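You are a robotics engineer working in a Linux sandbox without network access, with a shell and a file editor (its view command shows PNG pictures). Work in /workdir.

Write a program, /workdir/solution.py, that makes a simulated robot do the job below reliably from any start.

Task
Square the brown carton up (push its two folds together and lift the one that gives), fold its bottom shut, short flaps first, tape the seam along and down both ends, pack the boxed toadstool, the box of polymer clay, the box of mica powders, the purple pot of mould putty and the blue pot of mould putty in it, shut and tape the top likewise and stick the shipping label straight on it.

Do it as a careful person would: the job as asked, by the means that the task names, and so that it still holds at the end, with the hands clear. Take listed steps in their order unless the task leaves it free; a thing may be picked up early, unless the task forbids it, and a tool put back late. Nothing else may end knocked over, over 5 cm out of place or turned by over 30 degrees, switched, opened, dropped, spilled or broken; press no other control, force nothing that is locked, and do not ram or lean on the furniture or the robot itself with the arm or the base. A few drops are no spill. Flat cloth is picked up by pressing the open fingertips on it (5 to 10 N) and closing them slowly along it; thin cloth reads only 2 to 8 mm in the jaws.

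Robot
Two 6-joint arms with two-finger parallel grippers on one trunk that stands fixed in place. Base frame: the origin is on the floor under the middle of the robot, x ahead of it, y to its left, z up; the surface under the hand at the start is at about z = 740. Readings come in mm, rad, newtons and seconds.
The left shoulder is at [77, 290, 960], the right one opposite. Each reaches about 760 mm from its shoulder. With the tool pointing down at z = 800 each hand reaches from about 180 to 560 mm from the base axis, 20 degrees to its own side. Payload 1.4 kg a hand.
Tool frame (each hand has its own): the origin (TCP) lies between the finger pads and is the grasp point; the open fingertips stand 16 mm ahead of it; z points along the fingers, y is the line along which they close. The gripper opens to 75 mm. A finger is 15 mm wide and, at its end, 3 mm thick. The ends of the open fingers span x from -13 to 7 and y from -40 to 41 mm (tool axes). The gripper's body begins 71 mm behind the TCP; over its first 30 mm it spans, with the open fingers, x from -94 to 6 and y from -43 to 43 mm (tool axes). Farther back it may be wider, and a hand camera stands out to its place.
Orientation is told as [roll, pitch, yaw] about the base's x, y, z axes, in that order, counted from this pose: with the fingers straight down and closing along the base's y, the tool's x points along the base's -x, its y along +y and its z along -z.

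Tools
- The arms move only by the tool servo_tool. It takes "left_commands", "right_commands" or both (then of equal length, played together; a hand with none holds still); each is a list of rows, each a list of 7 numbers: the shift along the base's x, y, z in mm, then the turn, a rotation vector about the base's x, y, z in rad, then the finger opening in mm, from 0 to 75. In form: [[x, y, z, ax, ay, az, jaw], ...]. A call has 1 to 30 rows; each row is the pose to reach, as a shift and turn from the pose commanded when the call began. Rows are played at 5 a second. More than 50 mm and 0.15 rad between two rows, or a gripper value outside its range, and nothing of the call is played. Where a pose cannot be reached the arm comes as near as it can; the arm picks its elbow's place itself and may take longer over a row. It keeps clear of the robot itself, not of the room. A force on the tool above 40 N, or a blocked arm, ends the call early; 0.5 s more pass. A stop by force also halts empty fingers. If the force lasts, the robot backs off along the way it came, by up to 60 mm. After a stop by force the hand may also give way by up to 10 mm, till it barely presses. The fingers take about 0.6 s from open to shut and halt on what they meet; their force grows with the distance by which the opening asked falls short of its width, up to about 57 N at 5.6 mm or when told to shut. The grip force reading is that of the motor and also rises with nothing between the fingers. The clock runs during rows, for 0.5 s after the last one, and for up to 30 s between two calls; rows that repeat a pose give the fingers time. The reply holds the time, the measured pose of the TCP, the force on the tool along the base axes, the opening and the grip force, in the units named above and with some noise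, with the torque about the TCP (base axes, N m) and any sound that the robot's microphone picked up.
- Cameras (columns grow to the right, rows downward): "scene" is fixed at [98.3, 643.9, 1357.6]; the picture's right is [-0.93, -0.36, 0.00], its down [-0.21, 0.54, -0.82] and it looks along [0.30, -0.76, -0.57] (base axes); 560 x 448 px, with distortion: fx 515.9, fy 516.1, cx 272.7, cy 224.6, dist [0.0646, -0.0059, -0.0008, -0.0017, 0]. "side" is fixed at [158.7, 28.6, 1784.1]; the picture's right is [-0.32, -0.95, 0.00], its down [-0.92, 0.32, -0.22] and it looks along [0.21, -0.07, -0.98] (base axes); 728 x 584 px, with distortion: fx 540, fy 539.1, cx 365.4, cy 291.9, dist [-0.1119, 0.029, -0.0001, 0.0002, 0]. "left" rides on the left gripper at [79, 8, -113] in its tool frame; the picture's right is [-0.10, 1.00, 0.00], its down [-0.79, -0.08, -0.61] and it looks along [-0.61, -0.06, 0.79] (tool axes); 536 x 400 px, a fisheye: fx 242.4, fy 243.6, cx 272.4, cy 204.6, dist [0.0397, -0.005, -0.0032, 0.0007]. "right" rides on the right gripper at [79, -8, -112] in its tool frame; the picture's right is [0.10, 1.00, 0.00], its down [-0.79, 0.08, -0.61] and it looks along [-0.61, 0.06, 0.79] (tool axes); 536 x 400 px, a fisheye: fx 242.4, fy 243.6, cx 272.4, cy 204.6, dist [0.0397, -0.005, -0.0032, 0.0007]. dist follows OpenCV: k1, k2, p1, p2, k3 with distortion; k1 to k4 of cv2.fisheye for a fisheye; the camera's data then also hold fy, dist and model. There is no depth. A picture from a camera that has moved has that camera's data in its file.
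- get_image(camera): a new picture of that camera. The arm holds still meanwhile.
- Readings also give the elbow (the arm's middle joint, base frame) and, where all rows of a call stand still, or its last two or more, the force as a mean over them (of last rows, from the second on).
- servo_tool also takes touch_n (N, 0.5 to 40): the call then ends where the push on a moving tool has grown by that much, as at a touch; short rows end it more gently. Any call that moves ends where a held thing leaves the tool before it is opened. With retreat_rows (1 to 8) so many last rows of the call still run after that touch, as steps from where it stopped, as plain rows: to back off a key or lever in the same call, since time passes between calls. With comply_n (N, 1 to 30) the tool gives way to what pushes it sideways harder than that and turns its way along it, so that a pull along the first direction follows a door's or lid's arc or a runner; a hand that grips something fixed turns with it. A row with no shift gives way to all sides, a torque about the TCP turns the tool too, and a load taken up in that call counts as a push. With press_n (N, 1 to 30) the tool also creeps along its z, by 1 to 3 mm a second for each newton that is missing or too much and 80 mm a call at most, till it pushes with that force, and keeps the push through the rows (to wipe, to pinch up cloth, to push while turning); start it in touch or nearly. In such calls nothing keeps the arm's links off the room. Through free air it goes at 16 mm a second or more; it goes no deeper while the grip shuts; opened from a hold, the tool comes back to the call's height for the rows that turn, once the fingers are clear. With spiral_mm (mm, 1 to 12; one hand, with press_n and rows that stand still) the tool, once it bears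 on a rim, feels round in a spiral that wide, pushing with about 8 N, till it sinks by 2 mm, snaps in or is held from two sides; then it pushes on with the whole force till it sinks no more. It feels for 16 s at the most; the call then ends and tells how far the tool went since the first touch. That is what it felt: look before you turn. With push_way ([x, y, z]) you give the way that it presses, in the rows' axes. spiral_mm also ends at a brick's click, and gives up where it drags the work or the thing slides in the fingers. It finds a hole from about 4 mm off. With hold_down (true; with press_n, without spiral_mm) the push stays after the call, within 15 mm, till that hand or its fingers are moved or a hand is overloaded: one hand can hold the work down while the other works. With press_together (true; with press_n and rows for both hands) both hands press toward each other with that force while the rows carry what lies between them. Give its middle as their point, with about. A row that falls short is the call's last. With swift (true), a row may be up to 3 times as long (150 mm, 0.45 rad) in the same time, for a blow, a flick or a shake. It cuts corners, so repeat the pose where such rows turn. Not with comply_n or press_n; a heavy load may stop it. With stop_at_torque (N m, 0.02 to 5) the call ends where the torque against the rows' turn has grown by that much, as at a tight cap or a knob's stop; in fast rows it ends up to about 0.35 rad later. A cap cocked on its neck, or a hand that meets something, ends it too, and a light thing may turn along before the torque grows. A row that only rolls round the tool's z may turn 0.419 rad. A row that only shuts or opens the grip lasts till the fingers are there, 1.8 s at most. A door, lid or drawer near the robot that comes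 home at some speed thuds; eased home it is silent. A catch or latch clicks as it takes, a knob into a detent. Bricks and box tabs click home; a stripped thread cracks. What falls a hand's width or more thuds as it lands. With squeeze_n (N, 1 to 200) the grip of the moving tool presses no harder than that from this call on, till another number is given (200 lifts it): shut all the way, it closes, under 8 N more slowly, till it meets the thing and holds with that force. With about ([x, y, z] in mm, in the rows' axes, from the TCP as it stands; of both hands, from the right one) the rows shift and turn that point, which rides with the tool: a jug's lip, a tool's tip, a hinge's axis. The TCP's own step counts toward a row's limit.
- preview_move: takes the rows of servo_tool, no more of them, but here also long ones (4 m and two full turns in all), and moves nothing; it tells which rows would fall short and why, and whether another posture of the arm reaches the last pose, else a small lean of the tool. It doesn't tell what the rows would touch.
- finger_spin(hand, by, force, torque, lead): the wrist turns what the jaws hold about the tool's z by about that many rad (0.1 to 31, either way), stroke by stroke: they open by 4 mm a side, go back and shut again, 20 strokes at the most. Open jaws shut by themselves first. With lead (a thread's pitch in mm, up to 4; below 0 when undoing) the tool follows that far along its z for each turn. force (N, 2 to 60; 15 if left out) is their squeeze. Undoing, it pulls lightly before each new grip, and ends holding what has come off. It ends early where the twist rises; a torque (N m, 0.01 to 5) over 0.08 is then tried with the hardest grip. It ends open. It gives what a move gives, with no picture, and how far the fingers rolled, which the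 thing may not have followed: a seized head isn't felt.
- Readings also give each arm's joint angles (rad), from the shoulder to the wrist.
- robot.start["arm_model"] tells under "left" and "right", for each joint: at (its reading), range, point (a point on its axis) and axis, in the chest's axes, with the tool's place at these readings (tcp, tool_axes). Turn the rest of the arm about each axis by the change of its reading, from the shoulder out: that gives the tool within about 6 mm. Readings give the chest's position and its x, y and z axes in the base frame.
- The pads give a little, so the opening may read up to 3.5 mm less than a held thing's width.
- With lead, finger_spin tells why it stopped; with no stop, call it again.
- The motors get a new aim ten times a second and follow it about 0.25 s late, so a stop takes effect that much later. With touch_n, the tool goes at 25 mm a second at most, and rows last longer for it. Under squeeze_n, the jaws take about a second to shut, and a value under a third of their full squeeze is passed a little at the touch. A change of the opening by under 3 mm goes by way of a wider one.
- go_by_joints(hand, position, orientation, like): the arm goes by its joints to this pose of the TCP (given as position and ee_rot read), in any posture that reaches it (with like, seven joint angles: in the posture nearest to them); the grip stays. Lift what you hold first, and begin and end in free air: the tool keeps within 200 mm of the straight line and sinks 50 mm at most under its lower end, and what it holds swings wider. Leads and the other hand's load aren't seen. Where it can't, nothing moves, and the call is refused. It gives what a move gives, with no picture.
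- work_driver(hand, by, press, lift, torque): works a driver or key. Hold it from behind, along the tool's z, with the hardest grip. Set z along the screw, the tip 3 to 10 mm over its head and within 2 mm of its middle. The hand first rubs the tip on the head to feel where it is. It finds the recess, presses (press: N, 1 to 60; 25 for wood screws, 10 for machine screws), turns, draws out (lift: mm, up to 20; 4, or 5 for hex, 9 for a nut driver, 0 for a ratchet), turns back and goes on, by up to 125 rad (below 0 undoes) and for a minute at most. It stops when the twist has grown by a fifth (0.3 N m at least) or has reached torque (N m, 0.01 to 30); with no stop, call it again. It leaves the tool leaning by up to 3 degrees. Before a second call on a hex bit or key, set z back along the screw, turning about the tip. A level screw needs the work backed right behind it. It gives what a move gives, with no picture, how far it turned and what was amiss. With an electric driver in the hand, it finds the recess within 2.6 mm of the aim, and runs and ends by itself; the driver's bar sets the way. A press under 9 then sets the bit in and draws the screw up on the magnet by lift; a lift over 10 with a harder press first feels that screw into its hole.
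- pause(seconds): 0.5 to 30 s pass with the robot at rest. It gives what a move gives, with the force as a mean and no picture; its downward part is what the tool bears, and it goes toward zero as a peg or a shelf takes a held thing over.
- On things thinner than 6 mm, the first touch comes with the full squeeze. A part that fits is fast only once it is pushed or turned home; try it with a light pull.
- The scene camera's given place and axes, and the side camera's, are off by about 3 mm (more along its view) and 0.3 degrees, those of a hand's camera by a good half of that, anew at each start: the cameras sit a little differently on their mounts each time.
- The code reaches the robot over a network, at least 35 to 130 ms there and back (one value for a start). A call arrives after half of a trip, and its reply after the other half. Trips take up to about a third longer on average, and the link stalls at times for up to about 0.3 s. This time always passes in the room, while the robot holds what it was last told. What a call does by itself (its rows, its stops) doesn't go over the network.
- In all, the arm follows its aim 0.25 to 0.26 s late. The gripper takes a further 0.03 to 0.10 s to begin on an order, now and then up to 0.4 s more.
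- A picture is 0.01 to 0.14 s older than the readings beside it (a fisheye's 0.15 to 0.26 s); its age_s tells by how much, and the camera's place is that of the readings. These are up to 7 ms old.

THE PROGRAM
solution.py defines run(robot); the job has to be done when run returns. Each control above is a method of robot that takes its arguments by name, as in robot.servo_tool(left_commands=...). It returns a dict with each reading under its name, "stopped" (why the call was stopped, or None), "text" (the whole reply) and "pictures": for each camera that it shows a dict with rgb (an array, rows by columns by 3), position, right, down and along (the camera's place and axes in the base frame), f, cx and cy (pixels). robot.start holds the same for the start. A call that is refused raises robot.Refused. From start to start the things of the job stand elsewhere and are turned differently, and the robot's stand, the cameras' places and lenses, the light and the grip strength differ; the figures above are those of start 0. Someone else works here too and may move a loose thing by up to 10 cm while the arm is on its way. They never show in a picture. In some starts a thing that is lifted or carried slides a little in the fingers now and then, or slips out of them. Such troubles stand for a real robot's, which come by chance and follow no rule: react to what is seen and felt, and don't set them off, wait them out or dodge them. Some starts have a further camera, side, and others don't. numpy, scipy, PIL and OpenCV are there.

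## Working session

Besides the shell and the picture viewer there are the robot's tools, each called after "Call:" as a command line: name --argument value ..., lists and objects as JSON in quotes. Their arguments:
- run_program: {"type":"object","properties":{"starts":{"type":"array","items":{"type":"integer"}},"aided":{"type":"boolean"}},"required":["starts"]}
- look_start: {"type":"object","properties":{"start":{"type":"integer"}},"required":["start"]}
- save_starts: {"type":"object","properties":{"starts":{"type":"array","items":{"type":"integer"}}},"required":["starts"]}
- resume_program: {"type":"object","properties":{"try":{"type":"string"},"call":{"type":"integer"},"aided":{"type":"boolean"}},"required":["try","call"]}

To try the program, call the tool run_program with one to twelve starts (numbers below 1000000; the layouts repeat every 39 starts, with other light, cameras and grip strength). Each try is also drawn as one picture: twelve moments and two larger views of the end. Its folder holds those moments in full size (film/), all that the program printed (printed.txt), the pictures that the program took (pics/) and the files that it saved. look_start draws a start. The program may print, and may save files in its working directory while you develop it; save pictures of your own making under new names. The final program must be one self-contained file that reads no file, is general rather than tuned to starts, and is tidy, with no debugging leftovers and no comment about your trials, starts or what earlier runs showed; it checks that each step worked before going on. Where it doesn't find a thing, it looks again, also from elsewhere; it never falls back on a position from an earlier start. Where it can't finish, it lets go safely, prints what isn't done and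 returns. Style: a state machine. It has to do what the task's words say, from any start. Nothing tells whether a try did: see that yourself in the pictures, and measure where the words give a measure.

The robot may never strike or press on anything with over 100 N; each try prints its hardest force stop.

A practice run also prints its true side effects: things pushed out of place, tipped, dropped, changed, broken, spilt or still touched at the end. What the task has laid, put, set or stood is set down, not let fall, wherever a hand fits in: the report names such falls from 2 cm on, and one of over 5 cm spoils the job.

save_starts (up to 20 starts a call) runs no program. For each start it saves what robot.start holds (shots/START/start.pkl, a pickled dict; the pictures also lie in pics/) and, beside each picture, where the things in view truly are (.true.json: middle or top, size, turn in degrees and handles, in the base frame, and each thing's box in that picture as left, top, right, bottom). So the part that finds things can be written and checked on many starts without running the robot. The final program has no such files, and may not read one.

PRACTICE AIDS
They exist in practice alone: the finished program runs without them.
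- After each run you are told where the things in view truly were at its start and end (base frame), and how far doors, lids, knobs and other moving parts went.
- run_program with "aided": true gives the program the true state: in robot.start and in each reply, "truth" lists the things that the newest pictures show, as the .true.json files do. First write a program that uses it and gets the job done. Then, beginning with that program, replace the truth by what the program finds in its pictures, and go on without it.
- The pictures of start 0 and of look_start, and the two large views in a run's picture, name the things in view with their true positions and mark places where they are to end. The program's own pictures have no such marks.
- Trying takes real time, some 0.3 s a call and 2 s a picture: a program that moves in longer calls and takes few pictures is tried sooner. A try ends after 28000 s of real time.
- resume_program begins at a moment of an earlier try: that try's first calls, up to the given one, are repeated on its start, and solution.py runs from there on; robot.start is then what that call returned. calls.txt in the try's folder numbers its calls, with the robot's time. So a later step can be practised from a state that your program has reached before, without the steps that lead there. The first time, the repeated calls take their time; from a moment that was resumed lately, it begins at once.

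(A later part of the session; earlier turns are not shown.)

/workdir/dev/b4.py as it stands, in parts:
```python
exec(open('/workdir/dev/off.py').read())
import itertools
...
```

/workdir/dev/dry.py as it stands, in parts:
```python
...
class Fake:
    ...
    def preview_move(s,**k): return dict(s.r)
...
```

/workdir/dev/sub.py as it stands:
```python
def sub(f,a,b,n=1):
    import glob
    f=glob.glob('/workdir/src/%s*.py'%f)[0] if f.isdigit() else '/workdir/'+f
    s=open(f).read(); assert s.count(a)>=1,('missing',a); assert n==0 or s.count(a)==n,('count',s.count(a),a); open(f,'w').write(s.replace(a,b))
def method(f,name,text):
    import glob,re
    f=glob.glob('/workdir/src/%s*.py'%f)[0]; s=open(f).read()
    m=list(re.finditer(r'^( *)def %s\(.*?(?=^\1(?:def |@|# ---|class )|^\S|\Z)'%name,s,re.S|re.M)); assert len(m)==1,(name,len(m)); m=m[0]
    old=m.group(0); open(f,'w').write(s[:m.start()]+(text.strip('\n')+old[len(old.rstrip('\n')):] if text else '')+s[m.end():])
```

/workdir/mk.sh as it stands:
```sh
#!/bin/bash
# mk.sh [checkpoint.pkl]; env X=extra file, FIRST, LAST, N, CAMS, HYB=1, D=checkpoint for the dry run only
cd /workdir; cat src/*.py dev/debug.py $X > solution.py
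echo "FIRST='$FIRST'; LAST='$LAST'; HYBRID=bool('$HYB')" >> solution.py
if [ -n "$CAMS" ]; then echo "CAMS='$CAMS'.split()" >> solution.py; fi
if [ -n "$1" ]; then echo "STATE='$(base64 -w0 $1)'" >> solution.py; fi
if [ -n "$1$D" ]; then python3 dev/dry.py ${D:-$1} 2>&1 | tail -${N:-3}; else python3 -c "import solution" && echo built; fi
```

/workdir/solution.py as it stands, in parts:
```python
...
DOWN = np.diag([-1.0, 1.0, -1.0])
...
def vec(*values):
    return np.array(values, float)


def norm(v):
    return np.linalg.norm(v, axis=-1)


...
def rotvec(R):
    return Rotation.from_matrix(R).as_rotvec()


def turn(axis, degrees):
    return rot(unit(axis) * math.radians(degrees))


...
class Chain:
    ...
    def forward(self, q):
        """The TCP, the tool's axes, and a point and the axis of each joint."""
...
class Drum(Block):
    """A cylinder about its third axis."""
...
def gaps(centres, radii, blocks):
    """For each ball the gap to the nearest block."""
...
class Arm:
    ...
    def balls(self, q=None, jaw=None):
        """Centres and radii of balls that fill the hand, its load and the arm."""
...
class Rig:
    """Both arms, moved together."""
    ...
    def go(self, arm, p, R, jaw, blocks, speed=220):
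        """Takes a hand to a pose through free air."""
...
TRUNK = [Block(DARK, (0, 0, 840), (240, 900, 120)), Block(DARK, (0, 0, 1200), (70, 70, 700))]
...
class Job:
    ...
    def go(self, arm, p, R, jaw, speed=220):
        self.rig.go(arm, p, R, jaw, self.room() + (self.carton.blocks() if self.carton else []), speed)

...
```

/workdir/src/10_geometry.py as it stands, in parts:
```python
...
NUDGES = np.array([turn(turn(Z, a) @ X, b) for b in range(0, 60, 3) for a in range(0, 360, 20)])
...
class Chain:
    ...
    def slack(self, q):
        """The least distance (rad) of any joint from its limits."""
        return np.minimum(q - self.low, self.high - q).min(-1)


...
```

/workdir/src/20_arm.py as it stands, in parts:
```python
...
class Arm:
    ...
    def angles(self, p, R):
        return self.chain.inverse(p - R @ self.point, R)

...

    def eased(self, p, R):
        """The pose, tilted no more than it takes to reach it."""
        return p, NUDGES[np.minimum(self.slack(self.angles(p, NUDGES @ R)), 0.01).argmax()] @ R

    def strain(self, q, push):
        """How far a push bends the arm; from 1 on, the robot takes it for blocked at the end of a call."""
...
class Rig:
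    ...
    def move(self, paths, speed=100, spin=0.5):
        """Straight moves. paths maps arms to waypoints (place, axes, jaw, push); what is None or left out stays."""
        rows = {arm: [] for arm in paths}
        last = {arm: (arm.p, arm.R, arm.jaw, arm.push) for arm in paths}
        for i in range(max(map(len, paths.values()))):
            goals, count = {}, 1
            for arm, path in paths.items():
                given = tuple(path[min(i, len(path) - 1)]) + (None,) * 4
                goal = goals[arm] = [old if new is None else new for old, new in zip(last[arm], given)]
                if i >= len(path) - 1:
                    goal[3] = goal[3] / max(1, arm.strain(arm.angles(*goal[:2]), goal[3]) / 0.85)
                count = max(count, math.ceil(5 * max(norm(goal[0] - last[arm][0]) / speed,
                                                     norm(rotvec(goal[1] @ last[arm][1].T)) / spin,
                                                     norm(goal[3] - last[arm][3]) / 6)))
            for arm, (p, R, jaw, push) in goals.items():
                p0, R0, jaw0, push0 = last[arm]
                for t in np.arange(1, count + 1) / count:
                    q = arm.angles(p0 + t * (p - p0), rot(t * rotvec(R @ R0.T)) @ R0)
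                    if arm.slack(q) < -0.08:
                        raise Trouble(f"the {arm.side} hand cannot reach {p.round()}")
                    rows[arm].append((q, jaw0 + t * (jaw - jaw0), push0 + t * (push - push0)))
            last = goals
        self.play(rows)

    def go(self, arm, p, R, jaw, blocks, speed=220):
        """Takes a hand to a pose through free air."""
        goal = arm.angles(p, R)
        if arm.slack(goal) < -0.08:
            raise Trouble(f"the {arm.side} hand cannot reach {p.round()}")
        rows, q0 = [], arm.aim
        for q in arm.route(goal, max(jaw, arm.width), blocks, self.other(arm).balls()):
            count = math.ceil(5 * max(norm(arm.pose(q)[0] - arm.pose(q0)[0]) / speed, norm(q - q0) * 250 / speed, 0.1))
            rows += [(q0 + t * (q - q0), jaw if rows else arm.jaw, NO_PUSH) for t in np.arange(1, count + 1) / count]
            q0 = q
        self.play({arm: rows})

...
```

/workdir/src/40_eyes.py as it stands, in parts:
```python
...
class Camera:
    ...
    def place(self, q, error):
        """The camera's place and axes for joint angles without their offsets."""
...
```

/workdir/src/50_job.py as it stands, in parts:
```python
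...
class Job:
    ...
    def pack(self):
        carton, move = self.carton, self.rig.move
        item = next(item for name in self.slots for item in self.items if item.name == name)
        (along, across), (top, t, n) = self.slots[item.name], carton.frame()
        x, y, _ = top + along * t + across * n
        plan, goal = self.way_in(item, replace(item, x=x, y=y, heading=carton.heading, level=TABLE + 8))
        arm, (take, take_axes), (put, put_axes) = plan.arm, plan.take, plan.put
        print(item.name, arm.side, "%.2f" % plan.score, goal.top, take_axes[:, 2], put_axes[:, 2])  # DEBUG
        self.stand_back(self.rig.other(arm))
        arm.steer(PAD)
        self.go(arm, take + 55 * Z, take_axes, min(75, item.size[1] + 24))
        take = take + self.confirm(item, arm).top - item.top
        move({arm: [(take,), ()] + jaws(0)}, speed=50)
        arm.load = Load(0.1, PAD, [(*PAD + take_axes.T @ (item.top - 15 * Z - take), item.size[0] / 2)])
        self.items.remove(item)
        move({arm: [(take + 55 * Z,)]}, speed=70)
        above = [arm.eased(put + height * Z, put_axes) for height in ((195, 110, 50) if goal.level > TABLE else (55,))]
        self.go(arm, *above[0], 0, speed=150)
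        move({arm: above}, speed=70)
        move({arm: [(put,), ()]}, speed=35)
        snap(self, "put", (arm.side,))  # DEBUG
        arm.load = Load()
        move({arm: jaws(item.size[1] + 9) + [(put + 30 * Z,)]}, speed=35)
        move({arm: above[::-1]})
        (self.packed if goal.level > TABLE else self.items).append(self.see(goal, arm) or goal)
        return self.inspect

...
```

```bash
cd /workdir; cat > /tmp/e.py <<'EOF'
import sys; sys.path.insert(0,'/workdir/dev')
from sub import *
sub('20','''                if i >= len(path) - 1:
''','''                goal[1] = arm.eased(*goal[:2])
                if i >= len(path) - 1:
''')
method('20','eased','''
    def eased(self, p, R):
        """The tool's axes, tilted no more than it takes to reach a place."""
        return NUDGES[np.minimum(self.slack(self.angles(p, NUDGES @ R)), 0).argmax()] @ R
''')
sub('20','''        goal = arm.angles(p, R)
''','''        goal = arm.angles(p, arm.eased(p, R))
''')
sub('50','arm.eased(put + height * Z, put_axes) for','(put + height * Z, put_axes) for')
EOF
python3 /tmp/e.py; LAST=pack N=20 HYB=1 D="runs/058_start1/ck_90.pkl" ./mk.sh
```

```text
== 058_start1/ck_90.pkl
CK 107 stand_up t=48
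CK 114 fold_short_flap t=70
CK 123 fold_short_flap t=108
CK 134 fold_long_flaps t=146
  tight fold_long_flaps 1285 left 0.06
CK 148 tape t=189
  gun in hand [0. 0. 0.] [0. 0. 0.]
CK 182 turn_over t=285
CK 198 flare_flaps t=322
CK 209 pack t=360
time 360 cpu 16
```

Call:
run_program --starts '[0,1,2,6,15,17]' --aided true

```text
start 0: the program ran to its end; ended at 166 s after 110 calls; force stops 0; side effects: none; picture: runs/059_start0/film.png
truly, at the start (base frame, mm): brown carton middle [304.0, -113.0, 742.0], turned -85.0 degrees; boxed toadstool middle [444.0, 34.0, 761.0], turned -29.0 degrees; brown carton inside top [260.0, -116.0, 818.0], turned -85.0 degrees; box of polymer clay middle [561.0, 48.0, 757.0], turned -9.0 degrees; box of mica powders middle [473.0, 170.0, 756.0], turned 106.0 degrees; pot of mould putty middle [385.0, 164.0, 761.0], turned 79.0 degrees; pot of mould putty middle [298.0, 50.0, 761.0], turned 152.0 degrees; shipping label middle [606.0, -346.0, 815.0], turned -109.0 degrees; brown carton back wall middle [316.0, -262.0, 751.0], turned to 178.0 degrees (shut 90.0, open 0.0); brown carton back top flap middle [405.0, -255.0, 751.0], turned to 0.0 degrees (shut 90.0, open 0.0); brown carton front top flap middle [393.0, -106.0, 742.0], turned to 0.0 degrees (shut 90.0, open 0.0); brown carton left wall middle [302.0, -83.0, 748.0], turned to 2.0 degrees (shut 90.0, open 0.0); brown carton back bottom flap middle [228.0, -269.0, 751.0], turned to 0.0 degrees (shut 90.0, open 0.0); brown carton left top flap middle [386.0, -76.0, 748.0], turned to 0.0 degrees (shut 90.0, open 0.0); brown carton front bottom flap middle [216.0, -120.0, 742.0], turned to 0.0 degrees (shut 90.0, open 0.0); brown carton left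 bottom flap middle [217.0, -90.0, 748.0], turned to 0.0 degrees (shut 90.0, open 0.0)
truly, at the end (base frame, mm): brown carton middle [305.0, -117.0, 742.0], turned -86.0 degrees; boxed toadstool middle [444.0, 34.0, 761.0], turned -29.0 degrees; brown carton inside top [261.0, -120.0, 818.0], turned -86.0 degrees; box of polymer clay middle [561.0, 48.0, 757.0], turned -9.0 degrees; box of mica powders middle [473.0, 170.0, 756.0], turned 106.0 degrees; pot of mould putty middle [385.0, 164.0, 761.0], turned 79.0 degrees; pot of mould putty middle [298.0, 51.0, 761.0], turned 152.0 degrees; shipping label middle [606.0, -346.0, 815.0], turned -109.0 degrees; brown carton left wall middle [303.0, -87.0, 748.0], turned to 2.0 degrees (shut 90.0, open 0.0); brown carton right top flap middle [403.0, -290.0, 744.0], turned to -0.0 degrees (shut 90.0, open 0.0); brown carton left bottom flap middle [218.0, -93.0, 748.0], turned to 0.0 degrees (shut 90.0, open 0.0); brown carton back top flap middle [405.0, -260.0, 751.0], turned to 0.0 degrees (shut 90.0, open 0.0); brown carton left top flap middle [388.0, -80.0, 748.0], turned to 0.0 degrees (shut 90.0, open 0.0); red tape gun middle [365.0, -513.0, 769.0], turned 11.0 degrees; brown carton right wall middle [319.0, -297.0, 744.0], turned to 2.0 degrees (shut 90.0, open 0.0); brown carton back wall middle [317.0, -266.0, 751.0], turned to 178.0 degrees (shut 90.0, open 0.0)
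truly, parts that move: brown carton back wall turns from 90 (shut) to 0 (open) degrees: 178 at the start, 178 to 178 on the way, 178 at the end; brown carton back top flap turns from 90 (shut) to 0 (open) degrees: 0 at the start, 0 to 0 on the way, 0 at the end; brown carton front top flap turns from 90 (shut) to 0 (open) degrees: 0 at the start, 0 to 0 on the way, 0 at the end; brown carton left wall turns from 90 (shut) to 0 (open) degrees: 2 at the start, 2 to 2 on the way, 2 at the end; brown carton back bottom flap turns from 90 (shut) to 0 (open) degrees: 0 at the start, 0 to 0 on the way, 0 at the end; brown carton left top flap turns from 90 (shut) to 0 (open) degrees: 0 at the start, 0 to 0 on the way, 0 at the end; brown carton front bottom flap turns from 90 (shut) to 0 (open) degrees: 0 at the start, 0 to 0 on the way, 0 at the end; brown carton left bottom flap turns from 90 (shut) to 0 (open) degrees: 0 at the start, 0 to 0 on the way, 0 at the end

start 1: the program ran to its end; ended at 476 s after 249 calls; force stops 0; side effects: pk carton is still touched; picture: runs/059_start1/film.png
truly, at the start (base frame, mm): brown carton middle [505.0, 35.0, 742.0], turned -90.0 degrees; boxed toadstool middle [611.0, 346.0, 761.0], turned 155.0 degrees; brown carton inside top [460.0, 35.0, 818.0], turned -90.0 degrees; box of polymer clay middle [553.0, 222.0, 757.0], turned -32.0 degrees; box of mica powders middle [638.0, 186.0, 756.0], turned -100.0 degrees; pot of mould putty middle [460.0, 227.0, 761.0], turned 107.0 degrees; pot of mould putty middle [417.0, 336.0, 761.0], turned 16.0 degrees; shipping label middle [675.0, -285.0, 815.0], turned -90.0 degrees; brown carton left bottom flap middle [420.0, 65.0, 748.0], turned to 0.0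 degrees (shut 90.0, open 0.0); red tape gun middle [469.0, -378.0, 769.0], turned 6.0 degrees; brown carton front bottom flap middle [416.0, 35.0, 742.0], turned to 0.0 degrees (shut 90.0, open 0.0); brown carton left wall middle [505.0, 65.0, 748.0], turned to 2.0 degrees (shut 90.0, open 0.0); brown carton left top flap middle [590.0, 65.0, 748.0], turned to 0.0 degrees (shut 90.0, open 0.0); brown carton right bottom flap middle [420.0, -145.0, 744.0], turned to -0.0 degrees (shut 90.0, open 0.0); brown carton front top flap middle [594.0, 35.0, 742.0], turned to 0.0 degrees (shut 90.0, open 0.0); brown carton back bottom flap middle [416.0, -115.0, 751.0], turned to 0.0 degrees (shut 90.0, open 0.0)
truly, at the end (base frame, mm): brown carton middle [218.0, -54.0, 835.0], turned -66.0 degrees; boxed toadstool middle [611.0, 346.0, 761.0], turned 155.0 degrees; brown carton inside top [268.0, -21.0, 901.0], turned -66.0 degrees; box of polymer clay middle [553.0, 222.0, 757.0], turned -32.0 degrees; box of mica powders middle [638.0, 189.0, 756.0], turned -100.0 degrees; pot of mould putty middle [460.0, 227.0, 761.0], turned 107.0 degrees; pot of mould putty middle [417.0, 336.0, 761.0], turned 16.0 degrees; shipping label middle [675.0, -285.0, 815.0], turned -90.0 degrees; brown carton right bottom flap middle [294.0, -83.0, 915.0], turned to 87.0 degrees (shut 90.0, open 0.0); brown carton right wall middle [327.0, -117.0, 875.0], turned to 89.9 degrees (shut 90.0, open 0.0); brown carton back bottom flap middle [299.0, 1.0, 948.0], turned to 43.0 degrees (shut 90.0, open 0.0); brown carton back wall middle [348.0, 12.0, 882.0], turned to 90.1 degrees (shut 90.0, open 0.0); brown carton front bottom flap middle [217.0, -41.0, 914.0], turned to 50.9 degrees (shut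 90.0, open 0.0); brown carton right top flap middle [355.0, -117.0, 795.0], turned to 0.5 degrees (shut 90.0, open 0.0); brown carton left bottom flap middle [238.0, 41.0, 894.0], turned to 87.0 degrees (shut 90.0, open 0.0); brown carton left wall middle [239.0, 75.0, 843.0], turned to 89.9 degrees (shut 90.0, open 0.0)
truly, parts that move: brown carton left bottom flap turns from 90 (shut) to 0 (open) degrees: 0 at the start, 0 to 138.1 on the way, 87 at the end; brown carton front bottom flap turns from 90 (shut) to 0 (open) degrees: 0 at the start, -7 to 90.3 on the way, 50.9 at the end; brown carton left wall turns from 90 (shut) to 0 (open) degrees: 2 at the start, 2 to 135 on the way, 89.9 at the end; brown carton left top flap turns from 90 (shut) to 0 (open) degrees: 0 at the start, 0 to 0.4 on the way, 0.3 at the end; brown carton right bottom flap turns from 90 (shut) to 0 (open) degrees: -0 at the start, -0 to 135.4 on the way, 87 at the end; brown carton front top flap turns from 90 (shut) to 0 (open) degrees: 0 at the start, 0 to 4.6 on the way, 0.5 at the end; brown carton back bottom flap turns from 90 (shut) to 0 (open) degrees: 0 at the start, -18.8 to 90.3 on the way, 43 at the end; brown carton back wall turns from 90 (shut) to 0 (open) degrees: 178 at the start, 45 to 178 on the way, 90.1 at the end

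start 2: the program ran to its end; ended at 544 s after 280 calls; force stops 0; side effects: pk carton is still touched; pk carton back bottom is still touched; pk carton front bottom is still touched; picture: runs/059_start2/film.png
truly, at the start (base frame, mm): brown carton middle [453.0, -98.0, 742.0], turned -82.0 degrees; boxed toadstool middle [638.0, -21.0, 761.0], turned -34.0 degrees; brown carton inside top [409.0, -104.0, 818.0], turned -82.0 degrees; box of polymer clay middle [551.0, 150.0, 757.0], turned -157.0 degrees; box of mica powders middle [658.0, 172.0, 756.0], turned -167.0 degrees; pot of mould putty middle [450.0, 161.0, 761.0], turned 159.0 degrees; pot of mould putty middle [406.0, 258.0, 761.0], turned -162.0 degrees; shipping label middle [788.0, -309.0, 815.0], turned -59.0 degrees; brown carton front bottom flap middle [365.0, -111.0, 742.0], turned to 0.0 degrees (shut 90.0, open 0.0); brown carton back bottom flap middle [386.0, -259.0, 751.0], turned to 0.0 degrees (shut 90.0, open 0.0); brown carton left bottom flap middle [364.0, -80.0, 748.0], turned to 0.0 degrees (shut 90.0, open 0.0); brown carton back wall middle [474.0, -246.0, 751.0], turned to 178.0 degrees (shut 90.0, open 0.0); brown carton left wall middle [448.0, -68.0, 748.0], turned to 2.0 degrees (shut 90.0, open 0.0); brown carton front top flap middle [541.0, -85.0, 742.0], turned to 0.0 degrees (shut 90.0, open 0.0); brown carton left top flap middle [532.0, -56.0, 748.0], turned to 0.0 degrees (shut 90.0, open 0.0); brown carton back top flap middle [562.0, -234.0, 751.0], turned to 0.0 degrees (shut 90.0, open 0.0)
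truly, at the end (base frame, mm): brown carton middle [215.0, 148.0, 841.0], turned -117.0 degrees; boxed toadstool middle [640.0, -18.0, 761.0], turned -39.0 degrees; brown carton inside top [270.0, 112.0, 901.0], turned -117.0 degrees; box of polymer clay middle [551.0, 150.0, 757.0], turned -157.0 degrees; box of mica powders middle [658.0, 172.0, 756.0], turned -167.0 degrees; pot of mould putty middle [451.0, 160.0, 761.0], turned 160.0 degrees; pot of mould putty middle [406.0, 258.0, 761.0], turned -162.0 degrees; shipping label middle [788.0, -309.0, 815.0], turned -59.0 degrees; brown carton left bottom flap middle [298.0, 172.0, 911.0], turned to 88.5 degrees (shut 90.0, open 0.0); brown carton back bottom flap middle [299.0, 91.0, 923.0], turned to 77.4 degrees (shut 90.0, open 0.0); brown carton left wall middle [328.0, 206.0, 869.0], turned to 88.4 degrees (shut 90.0, open 0.0); brown carton back wall middle [345.0, 74.0, 874.0], turned to 91.6 degrees (shut 90.0, open 0.0); brown carton front bottom flap middle [226.0, 133.0, 916.0], turned to 58.9 degrees (shut 90.0, open 0.0); brown carton right bottom flap middle [239.0, 49.0, 896.0], turned to 89.2 degrees (shut 90.0, open 0.0); brown carton left top flap middle [348.0, 205.0, 787.0], turned to 1.6 degrees (shut 90.0, open 0.0); brown carton back top flap middle [368.0, 73.0, 788.0], turned to -0.8 degrees (shut 90.0, open 0.0)
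truly, parts that move: brown carton front bottom flap turns from 90 (shut) to 0 (open) degrees: 0 at the start, -7.6 to 90.3 on the way, 58.9 at the end; brown carton back bottom flap turns from 90 (shut) to 0 (open) degrees: 0 at the start, -17 to 90.3 on the way, 77.4 at the end; brown carton left bottom flap turns from 90 (shut) to 0 (open) degrees: 0 at the start, 0 to 132.3 on the way, 88.5 at the end; brown carton back wall turns from 90 (shut) to 0 (open) degrees: 178 at the start, 45 to 178 on the way, 91.6 at the end; brown carton left wall turns from 90 (shut) to 0 (open) degrees: 2 at the start, 2 to 100.1 on the way, 88.4 at the end; brown carton front top flap turns from 90 (shut) to 0 (open) degrees: 0 at the start, -0.5 to 2.6 on the way, 0.4 at the end; brown carton left top flap turns from 90 (shut) to 0 (open) degrees: 0 at the start, 0 to 1.6 on the way, 1.6 at the end; brown carton back top flap turns from 90 (shut) to 0 (open) degrees: 0 at the start, -1 to 0.6 on the way, -0.8 at the end

start 6: the program ran to its end; ended at 186 s after 110 calls; force stops 0; side effects: none; picture: runs/059_start6/film.png
truly, at the start (base frame, mm): brown carton middle [353.0, -194.0, 742.0], turned -80.0 degrees; boxed toadstool middle [392.0, 20.0, 761.0], turned 4.0 degrees; brown carton inside top [309.0, -202.0, 818.0], turned -80.0 degrees; box of polymer clay middle [399.0, 141.0, 757.0], turned 68.0 degrees; box of mica powders middle [488.0, -4.0, 756.0], turned 62.0 degrees; pot of mould putty middle [269.0, 30.0, 761.0], turned -147.0 degrees; pot of mould putty middle [270.0, 128.0, 761.0], turned 116.0 degrees; shipping label middle [707.0, -439.0, 815.0], turned -128.0 degrees; brown carton left wall middle [347.0, -165.0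, 748.0], turned to 2.0 degrees (shut 90.0, open 0.0); brown carton left bottom flap middle [264.0, -180.0, 748.0], turned to 0.0 degrees (shut 90.0, open 0.0); brown carton front bottom flap middle [265.0, -210.0, 742.0], turned to 0.0 degrees (shut 90.0, open 0.0); brown carton left top flap middle [431.0, -150.0, 748.0], turned to 0.0 degrees (shut 90.0, open 0.0); brown carton front top flap middle [440.0, -179.0, 742.0], turned to 0.0 degrees (shut 90.0, open 0.0); brown carton back wall middle [379.0, -342.0, 751.0], turned to 178.0 degrees (shut 90.0, open 0.0); brown carton back bottom flap middle [292.0, -358.0, 751.0], turned to 0.0 degrees (shut 90.0, open 0.0); brown carton right wall middle [385.0, -372.0, 744.0], turned to 2.0 degrees (shut 90.0, open 0.0)
truly, at the end (base frame, mm): brown carton middle [361.0, -217.0, 742.0], turned -80.0 degrees; boxed toadstool middle [392.0, 20.0, 761.0], turned 4.0 degrees; brown carton inside top [317.0, -224.0, 818.0], turned -80.0 degrees; box of polymer clay middle [399.0, 141.0, 757.0], turned 68.0 degrees; box of mica powders middle [488.0, -4.0, 756.0], turned 62.0 degrees; pot of mould putty middle [269.0, 30.0, 761.0], turned -147.0 degrees; pot of mould putty middle [270.0, 128.0, 761.0], turned 116.0 degrees; shipping label middle [707.0, -439.0, 815.0], turned -128.0 degrees; brown carton right wall middle [381.0, -339.0, 816.0], turned to 77.0 degrees (shut 90.0, open 0.0); brown carton back wall middle [366.0, -250.0, 892.0], turned to 103.0 degrees (shut 90.0, open 0.0); brown carton right top flap middle [465.0, -325.0, 816.0], turned to -0.0 degrees (shut 90.0, open 0.0); brown carton right bottom flap middle [298.0, -353.0, 816.0], turned to -0.0 degrees (shut 90.0, open 0.0); brown carton back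 top flap middle [454.0, -235.0, 892.0], turned to 0.0 degrees (shut 90.0, open 0.0); brown carton back bottom flap middle [279.0, -265.0, 892.0], turned to 0.0 degrees (shut 90.0, open 0.0); brown carton left wall middle [346.0, -128.0, 817.0], turned to 77.0 degrees (shut 90.0, open 0.0); brown carton left bottom flap middle [262.0, -142.0, 817.0], turned to 0.0 degrees (shut 90.0, open 0.0)
truly, parts that move: brown carton left wall turns from 90 (shut) to 0 (open) degrees: 2 at the start, 2 to 135 on the way, 77 at the end; brown carton left bottom flap turns from 90 (shut) to 0 (open) degrees: 0 at the start, 0 to 0 on the way, 0 at the end; brown carton front bottom flap turns from 90 (shut) to 0 (open) degrees: 0 at the start, 0 to 0 on the way, 0 at the end; brown carton left top flap turns from 90 (shut) to 0 (open) degrees: 0 at the start, 0 to 1.8 on the way, 1.4 at the end; brown carton front top flap turns from 90 (shut) to 0 (open) degrees: 0 at the start, 0 to 0 on the way, 0 at the end; brown carton back wall turns from 90 (shut) to 0 (open) degrees: 178 at the start, 45 to 178 on the way, 103 at the end; brown carton back bottom flap turns from 90 (shut) to 0 (open) degrees: 0 at the start, 0 to 0 on the way, 0 at the end; brown carton right wall turns from 90 (shut) to 0 (open) degrees: 2 at the start, 2 to 135 on the way, 77 at the end

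start 15: the program ran to its end; ended at 635 s after 310 calls; force stops 0; side effects: none; picture: runs/059_start15/film.png
truly, at the start (base frame, mm): brown carton middle [475.0, -181.0, 742.0], turned -71.0 degrees; boxed toadstool middle [504.0, -7.0, 761.0], turned 82.0 degrees; brown carton inside top [432.0, -196.0, 818.0], turned -71.0 degrees; box of polymer clay middle [463.0, 128.0, 757.0], turned -101.0 degrees; box of mica powders middle [607.0, 71.0, 756.0], turned 46.0 degrees; pot of mould putty middle [398.0, -1.0, 761.0], turned 172.0 degrees; pot of mould putty middle [384.0, 81.0, 761.0], turned 177.0 degrees; shipping label middle [703.0, -505.0, 815.0], turned -114.0 degrees; brown carton left bottom flap middle [385.0, -180.0, 748.0], turned to 0.0 degrees (shut 90.0, open 0.0); brown carton front bottom flap middle [390.0, -210.0, 742.0], turned to 0.0 degrees (shut 90.0, open 0.0); brown carton left wall middle [465.0, -153.0, 748.0], turned to 2.0 degrees (shut 90.0, open 0.0); brown carton back bottom flap middle [439.0, -352.0, 751.0], turned to 0.0 degrees (shut 90.0, open 0.0); brown carton back wall middle [523.0, -323.0, 751.0], turned to 178.0 degrees (shut 90.0, open 0.0); brown carton left top flap middle [545.0, -126.0, 748.0], turned to 0.0 degrees (shut 90.0, open 0.0); brown carton front top flap middle [559.0, -153.0, 742.0], turned to 0.0 degrees (shut 90.0, open 0.0); brown carton back top flap middle [607.0, -295.0, 751.0], turned to 0.0 degrees (shut 90.0, open 0.0)
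truly, at the end (base frame, mm): brown carton middle [403.0, -256.0, 866.0], turned -65.0 degrees; boxed toadstool middle [501.0, 2.0, 761.0], turned 84.0 degrees; brown carton inside top [473.0, -223.0, 911.0], turned -65.0 degrees; box of polymer clay middle [463.0, 128.0, 757.0], turned -101.0 degrees; box of mica powders middle [607.0, 71.0, 756.0], turned 46.0 degrees; pot of mould putty middle [388.0, 101.0, 761.0], turned -163.0 degrees; pot of mould putty middle [378.0, 153.0, 761.0], turned 175.0 degrees; shipping label middle [703.0, -505.0, 815.0], turned -114.0 degrees; brown carton front bottom flap middle [438.0, -239.0, 917.0], turned to 89.8 degrees (shut 90.0, open 0.0); brown carton right bottom flap middle [505.0, -287.0, 913.0], turned to 89.7 degrees (shut 90.0, open 0.0); brown carton right wall middle [520.0, -322.0, 866.0], turned to 87.4 degrees (shut 90.0, open 0.0); brown carton front top flap middle [403.0, -256.0, 778.0], turned to 0.2 degrees (shut 90.0, open 0.0); brown carton left bottom flap middle [443.0, -164.0, 913.0], turned to 89.7 degrees (shut 90.0, open 0.0); brown carton right top flap middle [520.0, -323.0, 782.0], turned to -0.6 degrees (shut 90.0, open 0.0); brown carton left wall middle [428.0, -129.0, 866.0], turned to 87.4 degrees (shut 90.0, open 0.0); red tape gun middle [476.0, -560.0, 769.0], turned 31.0 degrees
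truly, parts that move: brown carton left bottom flap turns from 90 (shut) to 0 (open) degrees: 0 at the start, 0 to 137.1 on the way, 89.7 at the end; brown carton front bottom flap turns from 90 (shut) to 0 (open) degrees: 0 at the start, -13.1 to 90.3 on the way, 89.8 at the end; brown carton left wall turns from 90 (shut) to 0 (open) degrees: 2 at the start, 2 to 135 on the way, 87.4 at the end; brown carton back bottom flap turns from 90 (shut) to 0 (open) degrees: 0 at the start, -21.4 to 90.3 on the way, 89.8 at the end; brown carton back wall turns from 90 (shut) to 0 (open) degrees: 178 at the start, 45 to 178 on the way, 92.6 at the end; brown carton left top flap turns from 90 (shut) to 0 (open) degrees: 0 at the start, 0 to 1.1 on the way, 1 at the end; brown carton front top flap turns from 90 (shut) to 0 (open) degrees: 0 at the start, -1.3 to 1.5 on the way, 0.2 at the end; brown carton back top flap turns from 90 (shut) to 0 (open) degrees: 0 at the start, -1.1 to 0.9 on the way, -1.1 at the end

start 17: the program ran to its end; ended at 181 s after 109 calls; force stops 0; side effects: none; picture: runs/059_start17/film.png
truly, at the start (base frame, mm): brown carton middle [384.0, -173.0, 742.0], turned -87.0 degrees; boxed toadstool middle [444.0, -9.0, 761.0], turned 9.0 degrees; brown carton inside top [340.0, -176.0, 818.0], turned -87.0 degrees; box of polymer clay middle [433.0, 74.0, 757.0], turned 176.0 degrees; box of mica powders middle [519.0, 118.0, 756.0], turned -94.0 degrees; pot of mould putty middle [275.0, 40.0, 761.0], turned -77.0 degrees; pot of mould putty middle [306.0, 150.0, 761.0], turned 179.0 degrees; shipping label middle [611.0, -432.0, 815.0], turned -84.0 degrees; brown carton back bottom flap middle [303.0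, -328.0, 751.0], turned to 0.0 degrees (shut 90.0, open 0.0); brown carton front bottom flap middle [296.0, -178.0, 742.0], turned to 0.0 degrees (shut 90.0, open 0.0); brown carton left bottom flap middle [298.0, -148.0, 748.0], turned to 0.0 degrees (shut 90.0, open 0.0); brown carton back wall middle [392.0, -323.0, 751.0], turned to 178.0 degrees (shut 90.0, open 0.0); brown carton right bottom flap middle [309.0, -357.0, 744.0], turned to -0.0 degrees (shut 90.0, open 0.0); brown carton left wall middle [383.0, -143.0, 748.0], turned to 2.0 degrees (shut 90.0, open 0.0); brown carton right wall middle [394.0, -353.0, 744.0], turned to 2.0 degrees (shut 90.0, open 0.0); brown carton back top flap middle [481.0, -318.0, 751.0], turned to 0.0 degrees (shut 90.0, open 0.0)
truly, at the end (base frame, mm): brown carton middle [378.0, -186.0, 742.0], turned -84.0 degrees; boxed toadstool middle [444.0, -9.0, 761.0], turned 9.0 degrees; brown carton inside top [334.0, -191.0, 818.0], turned -84.0 degrees; box of polymer clay middle [433.0, 74.0, 757.0], turned 176.0 degrees; box of mica powders middle [519.0, 118.0, 756.0], turned -94.0 degrees; pot of mould putty middle [275.0, 40.0, 761.0], turned -77.0 degrees; pot of mould putty middle [306.0, 150.0, 761.0], turned 179.0 degrees; shipping label middle [611.0, -432.0, 815.0], turned -84.0 degrees; brown carton back wall middle [394.0, -335.0, 751.0], turned to 178.0 degrees (shut 90.0, open 0.0); brown carton right wall middle [397.0, -366.0, 744.0], turned to 2.0 degrees (shut 90.0, open 0.0); brown carton back bottom flap middle [306.0, -345.0, 751.0], turned to 0.0 degrees (shut 90.0, open 0.0); brown carton right bottom flap middle [312.0, -374.0, 744.0], turned to 0.1 degrees (shut 90.0, open 0.0); brown carton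 back top flap middle [482.0, -326.0, 751.0], turned to 0.0 degrees (shut 90.0, open 0.0); brown carton right top flap middle [481.0, -357.0, 744.0], turned to 0.1 degrees (shut 90.0, open 0.0); red tape gun middle [384.0, -537.0, 769.0], turned 19.0 degrees; brown carton left wall middle [375.0, -156.0, 748.0], turned to 2.0 degrees (shut 90.0, open 0.0)
truly, parts that move: brown carton back bottom flap turns from 90 (shut) to 0 (open) degrees: 0 at the start, 0 to 0 on the way, 0 at the end; brown carton front bottom flap turns from 90 (shut) to 0 (open) degrees: 0 at the start, 0 to 0 on the way, 0 at the end; brown carton left bottom flap turns from 90 (shut) to 0 (open) degrees: 0 at the start, 0 to 0 on the way, 0 at the end; brown carton back wall turns from 90 (shut) to 0 (open) degrees: 178 at the start, 178 to 178 on the way, 178 at the end; brown carton right bottom flap turns from 90 (shut) to 0 (open) degrees: -0 at the start, -0 to 0.1 on the way, 0.1 at the end; brown carton left wall turns from 90 (shut) to 0 (open) degrees: 2 at the start, 2 to 2 on the way, 2 at the end; brown carton right wall turns from 90 (shut) to 0 (open) degrees: 2 at the start, 2 to 2 on the way, 2 at the end; brown carton back top flap turns from 90 (shut) to 0 (open) degrees: 0 at the start, 0 to 0 on the way, 0 at the end
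```

```bash
cd /workdir; tail -n 50 runs/059*/log.txt | grep -v ^CK
```

```text
==> runs/059_start0/log.txt <==
survey (306,-187,94) (-4,0,-1,0) 0.79 (1,2,0,0) (3,1,0,0) (-2,0,1,0) (-1,0,0,0) (-1,1,1,0) (-1,0,1,0) (-1,0,1,0) right hand out of reachapproached as far as the arm can: row 1 (row 1: the arm would mee+right hand out of reachapproached as far as the arm can: row 10 (row 10: joint 6 at its +right hand out of reachapproached as far as the arm can: row 1 (row 1: joint 6 at its en+right hand out of reachapproached as far as the arm can: row 5 (row 5: joint 4 at its en
0 confirm gun (392,-498,10) guess (3,1,0,0) err (2,1,0,0) 179/233 
1 lay_gun gun (392,-498,10) guess (3,-29,0,0) err (2,0,0,0) 175/232 
2 find carton (306,-187,94) guess (0,0,0,0) err (0,0,0,0) 209/241 
  tight square 1168 left -0.08
3 push  (304,-113,742|95,0) l(4,-14,6)w5 r(68,16,120)w16 right hand out of reachapproached as far as the arm can: row 6 (row 6: joint 4 at its en
4 up  (305,-117,742|94,0) l(7,-20,6)w5 r(24,-42,-65)w16 right hand out of reachapproached as far as the arm can: row 6 (row 6: joint 4 at its en+right hand out of reachapproached as far as the arm can: row 2 (row 2: joint 4 at its en
5 up  (305,-117,742|94,0) l(7,-20,6)w5 r(30,-52,-75)w16 
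6 over  (305,-117,742|94,0) l(3,-16,9)w5 r(29,-54,-77)w16 
TROUBLE the right camera finds no place to look from [('inspect', 1135), ('find', 1120), ('stand_back', 1055), ('vantages', 1048)] 

==> runs/059_start1/log.txt <==
survey (506,-37,90) (2,3,0,0) 0.79 (0,0,0,0) (-1,0,0,0) (1,0,-1,0) (1,0,0,0) (1,0,-1,0) (2,0,0,0) (1,0,0,0) 
0 confirm gun (507,-362,6) guess (-1,0,0,0) err (-1,0,0,0) 146/189 
1 lay_gun gun (506,-391,46) guess (0,-1,0,0) err (-1,0,0,0) 145/185 
2 find carton (506,-37,90) guess (0,0,0,0) err (0,0,0,0) 341/356 
3 push  (506,45,742|90,0) l(-4,-1,0)w0 r(-4,6,0)w10 
4 up lw=52 (506,45,742|89,0) l(-4,0,1)w0 r(1,2,3)w10 
5 up lw=94 (505,44,743|89,1) l(-3,0,1)w0 r(-1,5,1)w10 
6 over lw=135 (506,5,742|86,0) l(-1,1,-6)w0 r(0,3,3)w10 
7 find carton r0(510,-4,87)c78[0,0,0,0] guess (-7,-3,3,2,0,0,0,0) err (0,0,0,0,0,0,0,0) 341/356 
8 pinched bb=-19 lw=72 (507,17,753|86,7) l(3,-4,15)w2 r(-1,0,-1)w74 
9 carried bb=-8 lw=71 (406,-106,869|139,91) l(-1,2,-2)w2 r(-1,0,-1)w74 
10 find carton r90(473,-67,139)c71[0,0,-7,0] guess (7,-3,0,7,0,0,7,0) err (0,0,0,0,0,0,0,0) 341/356 
11 bent bb=-7 fb=-7 ft=3 lw=86 rb=135 (414,-95,865|142,83) l(5,5,-2)w2 r(-9,-2,2)w0 
12 find carton r90(460,-28,149)c86[0,76,-7,-2] guess (-3,-20,-10,3,0,0,0,2) err (0,0,0,0,0,0,0,0) 341/356 
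13 bent bb=-7 fb=-6 ft=5 lb=138 lw=94 rb=74 (416,-89,865|149,84) l(-2,-3,1)w0 r(0,-1,-3)w2 
14 find carton r90(465,-26,144)c87[78,74,-7,-2] guess (-8,-1,5,2,-2,2,0,0) err (0,0,0,0,0,0,0,0) 341/356 
15 pressed bb=-7 lb=103 lw=87 rb=102 (415,-88,866|144,90) l(1,2,0)w75 r(-1,-1,-2)w75 
  tight fold_long_flaps 1285 left -0.01
16 far bb=60 lb=86 lw=88 rb=89 (415,-89,867|144,90) l(1,2,-1)w2 r(0,-3,-3)w75 
17 near bb=60 fb=90 lb=90 lw=89 rb=90 (413,-92,866|144,90) l(-1,0,-2)w2 r(-2,-8,1)w0 
18 confirm carton r90(463,-26,144)c89[90,90,90,90] guess (2,1,0,-2,0,0,0,0) err (0,0,0,0,0,0,0,0) 341/356 
19 confirm gun (506,-391,46) guess (-1,0,0,0) err (0,1,0,0) 179/217 
20 see_gun_in_hand gun (639,-121,1) guess (2,0,-2,1) err - 30/40 
  gun in hand [-1.4  0.1 -1.1] [-1.6  1.1 -0.6]
21 gun bb=90 fb=90 lb=90 lw=89 rb=90 (415,-90,866|144,90) l(-12,6,2)w44 r(-1,0,-2)w22 
22 begun bb=90 fb=90 lb=90 lw=89 rb=90 (415,-90,866|144,90) l(-11,7,2)w44 r(28,-55,-33)w22 riprip
23 beside bb=53 lb=89 lw=87 rb=89 (343,-62,866|138,90) l(-13,20,-52)w0 r(-22,-19,-42)w22 snap
24 along bb=44 bt=7 fb=52 lw=92 rb=89 (259,-1,878|150,83) l(-4,32,-59)w0 r(9,-33,-9)w22 
25 down bb=51 bt=10 fb=52 lw=92 rb=89 (258,-3,877|150,83) l(-11,31,-59)w0 r(33,-62,54)w22 
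26 lay_gun gun (516,-392,48) guess (-10,2,-2,0) err (0,1,-1,0) 195/237 
27 find carton - guess - err NONE 195/237 
TROUBLE the carton is not to be seen [('inspect', 1135), ('find', 1123)] 

==> runs/059_start15/log.txt <==
survey (495,-250,108) (-4,2,0,0) 0.72 (1,2,0,0) (2,1,0,0) (0,1,1,0) (1,0,0,0) (0,0,0,0) (0,1,0,0) (0,0,0,0) 
0 confirm gun (493,-497,10) guess (2,1,0,0) err (2,1,0,0) 198/229 
1 lay_gun gun (493,-526,30) guess (1,0,0,0) err (2,1,0,0) 191/226 
2 find carton (493,-249,107) guess (1,-1,1,0) err (2,0,0,0) 259/283 
3 push  (472,-167,742|107,0) l(-5,2,1)w0 r(-7,8,-2)w16 
4 up lw=51 (472,-167,742|107,0) l(-5,3,0)w0 r(-1,1,1)w16 
5 up lw=95 (472,-168,743|107,1) l(-5,3,1)w0 r(-1,8,2)w16 
6 over lw=135 (483,-209,742|104,0) l(-3,0,-3)w0 r(0,2,3)w16 
7 find carton r0(483,-223,104)c78[0,0,0,0] guess (-2,3,4,2,0,0,0,0) err (0,0,0,0,0,0,0,0) 259/283 
8 pinched bb=-21 lw=72 (479,-201,749|101,5) l(0,-1,8)w3 r(-1,0,-1)w74 
9 carried bb=-9 lw=71 (394,-239,869|129,91) l(-1,2,-4)w2 r(-1,0,-1)w74 
10 find carton r90(464,-216,129)c71[0,0,-8,0] guess (6,-4,0,7,0,0,8,0) err (0,0,0,0,0,0,0,0) 259/283 
11 bent bb=-8 fb=-13 lw=106 rb=44 (404,-235,866|132,90) l(3,5,-1)w2 r(30,-11,20)w0 
12 find carton r90(456,-187,139)c81[0,21,-8,-2] guess (-4,-8,-10,8,0,55,0,2) err (0,0,0,0,0,0,0,0) 259/283 
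13 bent fb=-8 lw=86 rb=136 (415,-222,866|142,85) l(6,7,1)w2 r(-6,-5,1)w0 
14 find carton r90(457,-160,147)c86[0,76,-8,-2] guess (-9,-19,-8,3,0,0,0,0) err (0,0,0,0,0,0,0,0) 259/283 
15 bent bb=-8 fb=-7 lb=137 lw=94 rb=74 (414,-220,865|147,85) l(-2,-1,1)w0 r(-2,-1,-4)w2 
16 find carton r90(459,-163,142)c87[78,74,-8,-2] guess (-5,6,5,2,-2,2,0,0) err (0,0,0,0,0,0,0,0) 259/283 
17 pressed bb=-8 lb=102 lw=87 rb=101 (413,-223,866|142,90) l(-1,-1,-1)w75 r(-1,0,-2)w75 
  tight fold_long_flaps 1285 left 0.17
18 far bb=60 lb=101 lw=87 rb=102 (413,-223,866|142,90) l(0,0,0)w2 r(1,-1,1)w74 
19 near bb=60 fb=90 lb=90 lw=88 rb=90 (413,-227,866|142,90) l(-1,-3,0)w2 r(5,-4,-1)w0 
20 confirm carton r90(458,-167,141)c89[90,90,90,90] guess (2,4,1,-2,0,0,0,0) err (0,0,0,0,0,0,0,0) 259/283 
21 confirm gun (492,-529,29) guess (2,3,1,0) err (1,1,0,0) 228/250 
22 see_gun_in_hand gun (631,-270,0) guess (0,-1,0,2) err - 61/90 
  gun in hand [-0.6  0.6 -1.6] [-0.1 -0.1 -0.2]
23 gun bb=90 fb=90 lb=90 lw=89 rb=90 (412,-227,866|141,90) l(1,0,2)w44 r(1,2,-1)w22 
24 begun bb=90 fb=90 lb=90 lw=89 rb=90 (412,-227,866|141,90) l(1,-1,3)w44 r(32,-50,-21)w22 riprip+rip
25 beside bb=90 fb=90 lb=90 lw=88 rb=90 (354,-175,866|127,90) l(-1,-1,-3)w0 r(-12,-16,-32)w22 snap
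26 along bb=90 fb=90 lb=90 lw=87 rb=90 (288,-35,862|91,88) l(-10,1,-4)w0 r(-7,-66,-21)w22 ripsnap
27 down bb=90 fb=90 lb=90 lw=87 rb=90 (287,-30,862|90,88) l(-12,1,-4)w0 r(28,-44,54)w22 
28 lay_gun gun (497,-531,30) guess (-3,3,-1,0) err (2,1,0,0) 223/244 
29 find carton r90(360,-32,90)c87[90,90,90,90] guess (97,-135,51,1,0,0,0,0) err (0,0,0,0,0,0,0,0) 223/244 
30 rolled bb=90 lb=90 lw=87 rb=90 (292,-33,862|92,88) l(-2,-1,0)w0 r(-1,1,-1)w0 
31 lifted bb=90 lb=90 lw=87 rb=90 (292,-33,862|92,88) l(-1,-2,-2)w0 r(0,1,-3)w0 
32 back bb=90 lb=90 lw=87 rb=90 (369,-299,866|129,90) l(2,0,5)w0 r(6,2,-1)w0 
33 find carton r270(306,-350,129)c87[1,-1,1,1] guess (164,130,0,0,-1,1,-1,-1) err (0,0,0,0,0,0,0,0) 223/244 
TROUBLE stopped in row 4 (left hand): the arm was blocked (arm near the other arm); the commanded pose is now the measured one [('flare_flaps', 1461), ('move', 458), ('play', 504)] stopped in row 4 (left hand): the arm was blocked (arm near the other arm); the commanded 

==> runs/059_start17/log.txt <==
survey (388,-243,92) (1,5,0,0) 0.75 (0,1,0,0) (-1,1,0,0) (1,0,-1,0) (0,0,0,0) (1,1,-1,0) (-1,0,0,0) (0,0,0,0) right hand out of reachapproached as far as the arm can: row 13 (row 13: the arm would m
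0 confirm gun (416,-476,7) guess (-1,1,0,0) err (0,1,0,0) 167/203 
1 lay_gun gun (416,-507,17) guess (-1,2,0,0) err (0,1,0,0) 137/175 
2 find carton (388,-242,92) guess (0,-1,0,0) err (0,1,0,0) 272/287 
  tight square 1168 right -0.49
3 push  (384,-164,745|93,2) l(-4,3,2)w0 r(-5,28,9)w20 
4 up  (378,-186,742|96,0) l(-10,-17,2)w0 r(-3,23,2)w20 
5 up  (378,-186,742|96,0) l(-9,-17,3)w0 r(2,10,-4)w20 
6 over  (378,-186,742|96,0) l(0,0,0)w0 r(2,6,-4)w20 
TROUBLE the right camera finds no place to look from [('inspect', 1135), ('find', 1120), ('stand_back', 1055), ('vantages', 1048)] 

==> runs/059_start2/log.txt <==
survey (466,-167,98) (3,5,0,0) 0.78 (0,-2,0,0) (-2,0,0,0) (2,-1,0,0) (2,-1,0,0) (3,-1,0,0) (3,0,0,0) (2,1,0,0) left hand out of reachapproached as far as the arm can: row 11 (row 11: the arm would me
0 confirm gun (500,-471,0) guess (-2,0,0,0) err (-2,0,0,0) 156/210 
1 lay_gun gun (502,-500,29) guess (-4,-2,0,0) err (-3,0,0,0) 153/199 
2 find carton (466,-167,98) guess (0,0,0,0) err (0,-1,0,0) 282/324 
3 push  (451,-84,742|98,0) l(-10,1,1)w0 r(-4,9,-1)w11 
4 up lw=52 (451,-84,742|98,0) l(-9,2,1)w0 r(-1,2,2)w11 
5 up lw=94 (451,-85,743|98,1) l(-9,2,1)w0 r(0,6,1)w11 
6 over lw=135 (456,-127,742|93,0) l(-1,-2,4)w0 r(0,1,4)w11 
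7 find carton r0(460,-139,93)c78[0,0,0,0] guess (0,4,5,2,0,0,0,0) err (0,0,0,0,0,0,0,0) 282/324 
8 pinched bb=-17 lw=72 (456,-118,753|90,8) l(2,-4,14)w3 r(-1,0,-2)w75 
9 carried bb=-7 lw=71 (403,-115,870|138,91) l(-1,0,4)w2 r(-1,0,-1)w75 
10 find carton r90(474,-78,137)c71[0,0,-5,0] guess (6,-2,1,6,0,0,5,0) err (0,0,0,0,0,0,0,0) 282/324 
11 bent bb=-6 fb=-7 ft=3 lw=86 rb=132 (412,-107,865|139,83) l(4,1,6)w2 r(-9,-6,7)w0 
12 find carton r90(461,-45,146)c86[0,75,-6,-2] guess (-1,-14,-9,3,0,1,0,2) err (0,0,0,0,0,0,0,0) 282/324 
13 bent bb=-6 fb=-6 lb=132 lw=93 rb=73 (412,-105,865|146,84) l(-1,-5,8)w0 r(0,-2,-3)w2 
14 find carton r90(466,-46,140)c87[74,72,-6,-2] guess (-8,3,6,2,2,2,0,0) err (0,0,0,0,0,0,0,0) 282/324 
15 pressed bb=-6 lb=101 lw=87 rb=100 (411,-106,866|140,90) l(2,-4,8)w75 r(0,0,0)w75 
  tight fold_long_flaps 1285 left 0.06
16 far bb=59 lb=86 lw=88 rb=89 (412,-105,866|140,90) l(-3,-5,6)w2 r(2,-4,-4)w75 
17 near bb=60 fb=90 lb=90 lw=88 rb=90 (413,-106,866|140,90) l(-4,-6,3)w2 r(-3,-6,1)w0 
18 confirm carton r90(467,-44,140)c88[90,90,89,90] guess (-1,-1,0,-2,0,0,1,0) err (0,0,0,0,0,0,0,0) 282/324 
19 confirm gun (502,-500,29) guess (-3,0,0,0) err (-3,0,0,0) 184/226 
20 see_gun_in_hand gun (636,-149,0) guess (1,-2,-1,-1) err - 49/58 
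  gun in hand [-0.2  2.6 -0.8] [-0.6  1.6 -0.4]
21 gun bb=90 fb=90 lb=90 lw=88 rb=90 (413,-106,866|140,90) l(-16,6,1)w45 r(2,0,0)w22 
22 begun bb=90 fb=90 lb=90 lw=88 rb=90 (413,-106,866|140,90) l(-16,6,2)w45 r(26,-58,-32)w22 riprip
23 beside bb=80 fb=53 lb=89 lw=88 rb=89 (362,-63,866|135,90) l(4,2,3)w0 r(-21,-20,-41)w22 
24 along bb=90 fb=53 lb=90 lw=88 rb=90 (282,50,866|107,90) l(-4,4,-2)w0 r(0,-70,-16)w22 snap
25 down bb=90 fb=44 lb=90 lw=87 rb=90 (283,60,862|104,89) l(-5,3,-2)w0 r(28,-52,55)w22 
26 lay_gun gun (501,-502,29) guess (-2,2,0,0) err (-2,0,0,0) 184/227 
27 find carton r90(359,80,104)c88[88,89,53,41] guess (107,-125,36,1,2,1,36,49) err (0,0,0,0,0,0,0,0) 184/227 
  tight fold_long_flaps 1274 right -1.28
28 pressed bb=53 fb=62 lb=89 lw=87 rb=89 (276,66,861|105,87) l(-3,-3,8)w74 r(41,-12,34)w74 right hand out of reachapproached as far as the arm can: row 5 (row 5: the arm would mee
29 far bb=57 fb=44 lb=87 lw=89 rb=88 (274,63,861|103,88) l(-3,-4,0)w3 r(34,-21,14)w75 
30 near bb=57 fb=42 lb=87 lw=89 rb=88 (251,62,860|99,87) l(-24,-16,-1)w2 r(56,-18,16)w0 
31 confirm carton - guess - err NONE 184/227 
TROUBLE the carton has moved [('fold_long_flaps', 1320), ('confirm', 1130)] 

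==> runs/059_start6/log.txt <==
survey (360,-269,100) (-6,-2,0,0) 0.46 (-1,-1,-1,0) (-1,1,0,0) (2,1,0,0) (2,0,0,0) (2,0,-1,0) (2,0,0,0) (2,1,0,0) right hand out of reachapproached as far as the arm can: row 6 (row 6: the arm would mee
0 confirm gun (484,-536,15) guess (-1,1,0,0) err (-1,1,0,0) 127/155 
1 lay_gun gun (483,-564,25) guess (0,-2,0,0) err (-1,1,0,0) 135/162 
2 find carton (360,-269,100) guess (0,0,0,0) err (0,1,0,0) 277/316 
3 push  (350,-180,742|100,0) l(-4,4,2)w0 r(3,9,1)w20 
4 up lw=52 (352,-180,742|101,0) l(-4,4,1)w0 r(3,4,2)w20 
5 up lw=94 (352,-182,743|101,1) l(-4,4,2)w0 r(1,7,0)w20 
6 over lw=135 (361,-217,742|100,0) l(-3,1,-1)w0 r(1,7,2)w20 
TROUBLE the right camera finds no place to look from [('inspect', 1135), ('find', 1120), ('stand_back', 1055), ('vantages', 1048)] 
```

```bash
cd /workdir; cat src/[123]0*.py > solution.py; cat >> solution.py <<'EOF'
import pickle
def note(*a): pass
def run(robot):
    rig=Rig(robot); rng=np.random.default_rng(0); out=[]
    rig.go(rig.left,vec(300,560,1000),turn(Z,45)@turn(Y,-28)@DOWN,75,TRUNK)
    rig.go(rig.right,vec(400,-300,1000),turn(Y,-28)@DOWN,75,TRUNK)
    a=rig.right; low=a.chain.low.copy(); low[1]=-1
    Q=rng.uniform(low,a.chain.high,(200000,6)); Q[:,0]=rng.uniform(-1.5,1.2,len(Q))
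    P=a.chain.forward(Q)[0]; Q=Q[(norm((P-a.base)[:,:2])<400)&(P[:,2]>760)&(P[:,2]<1250)&(P[:,0]>120)][:20000]
    c,r=a.balls(Q,75); g=gaps(c,r,TRUNK+[Drum(0,a.base,(100,100,160))]).min(-1)
    for q in Q[(g<50)&(g>-15)][:500]:
        p,R=a.chain.forward(a.aim+np.linspace(.3,1,30)[:,None]*(q-a.aim))[:2]
        try: t=robot.preview_move(right_commands=[np.r_[x-a.sent[0],rotvec(M@a.sent[1].T),75].tolist() for x,M in zip(p,R)])['text']
        except robot.Refused as e: t='REF '+str(e)
        out.append((a.aim,q,t))
    pickle.dump((dict(robot.start),out),open('pre.pkl','wb'))
EOF
python3 -c "import solution"
```

```text
(no output)
```

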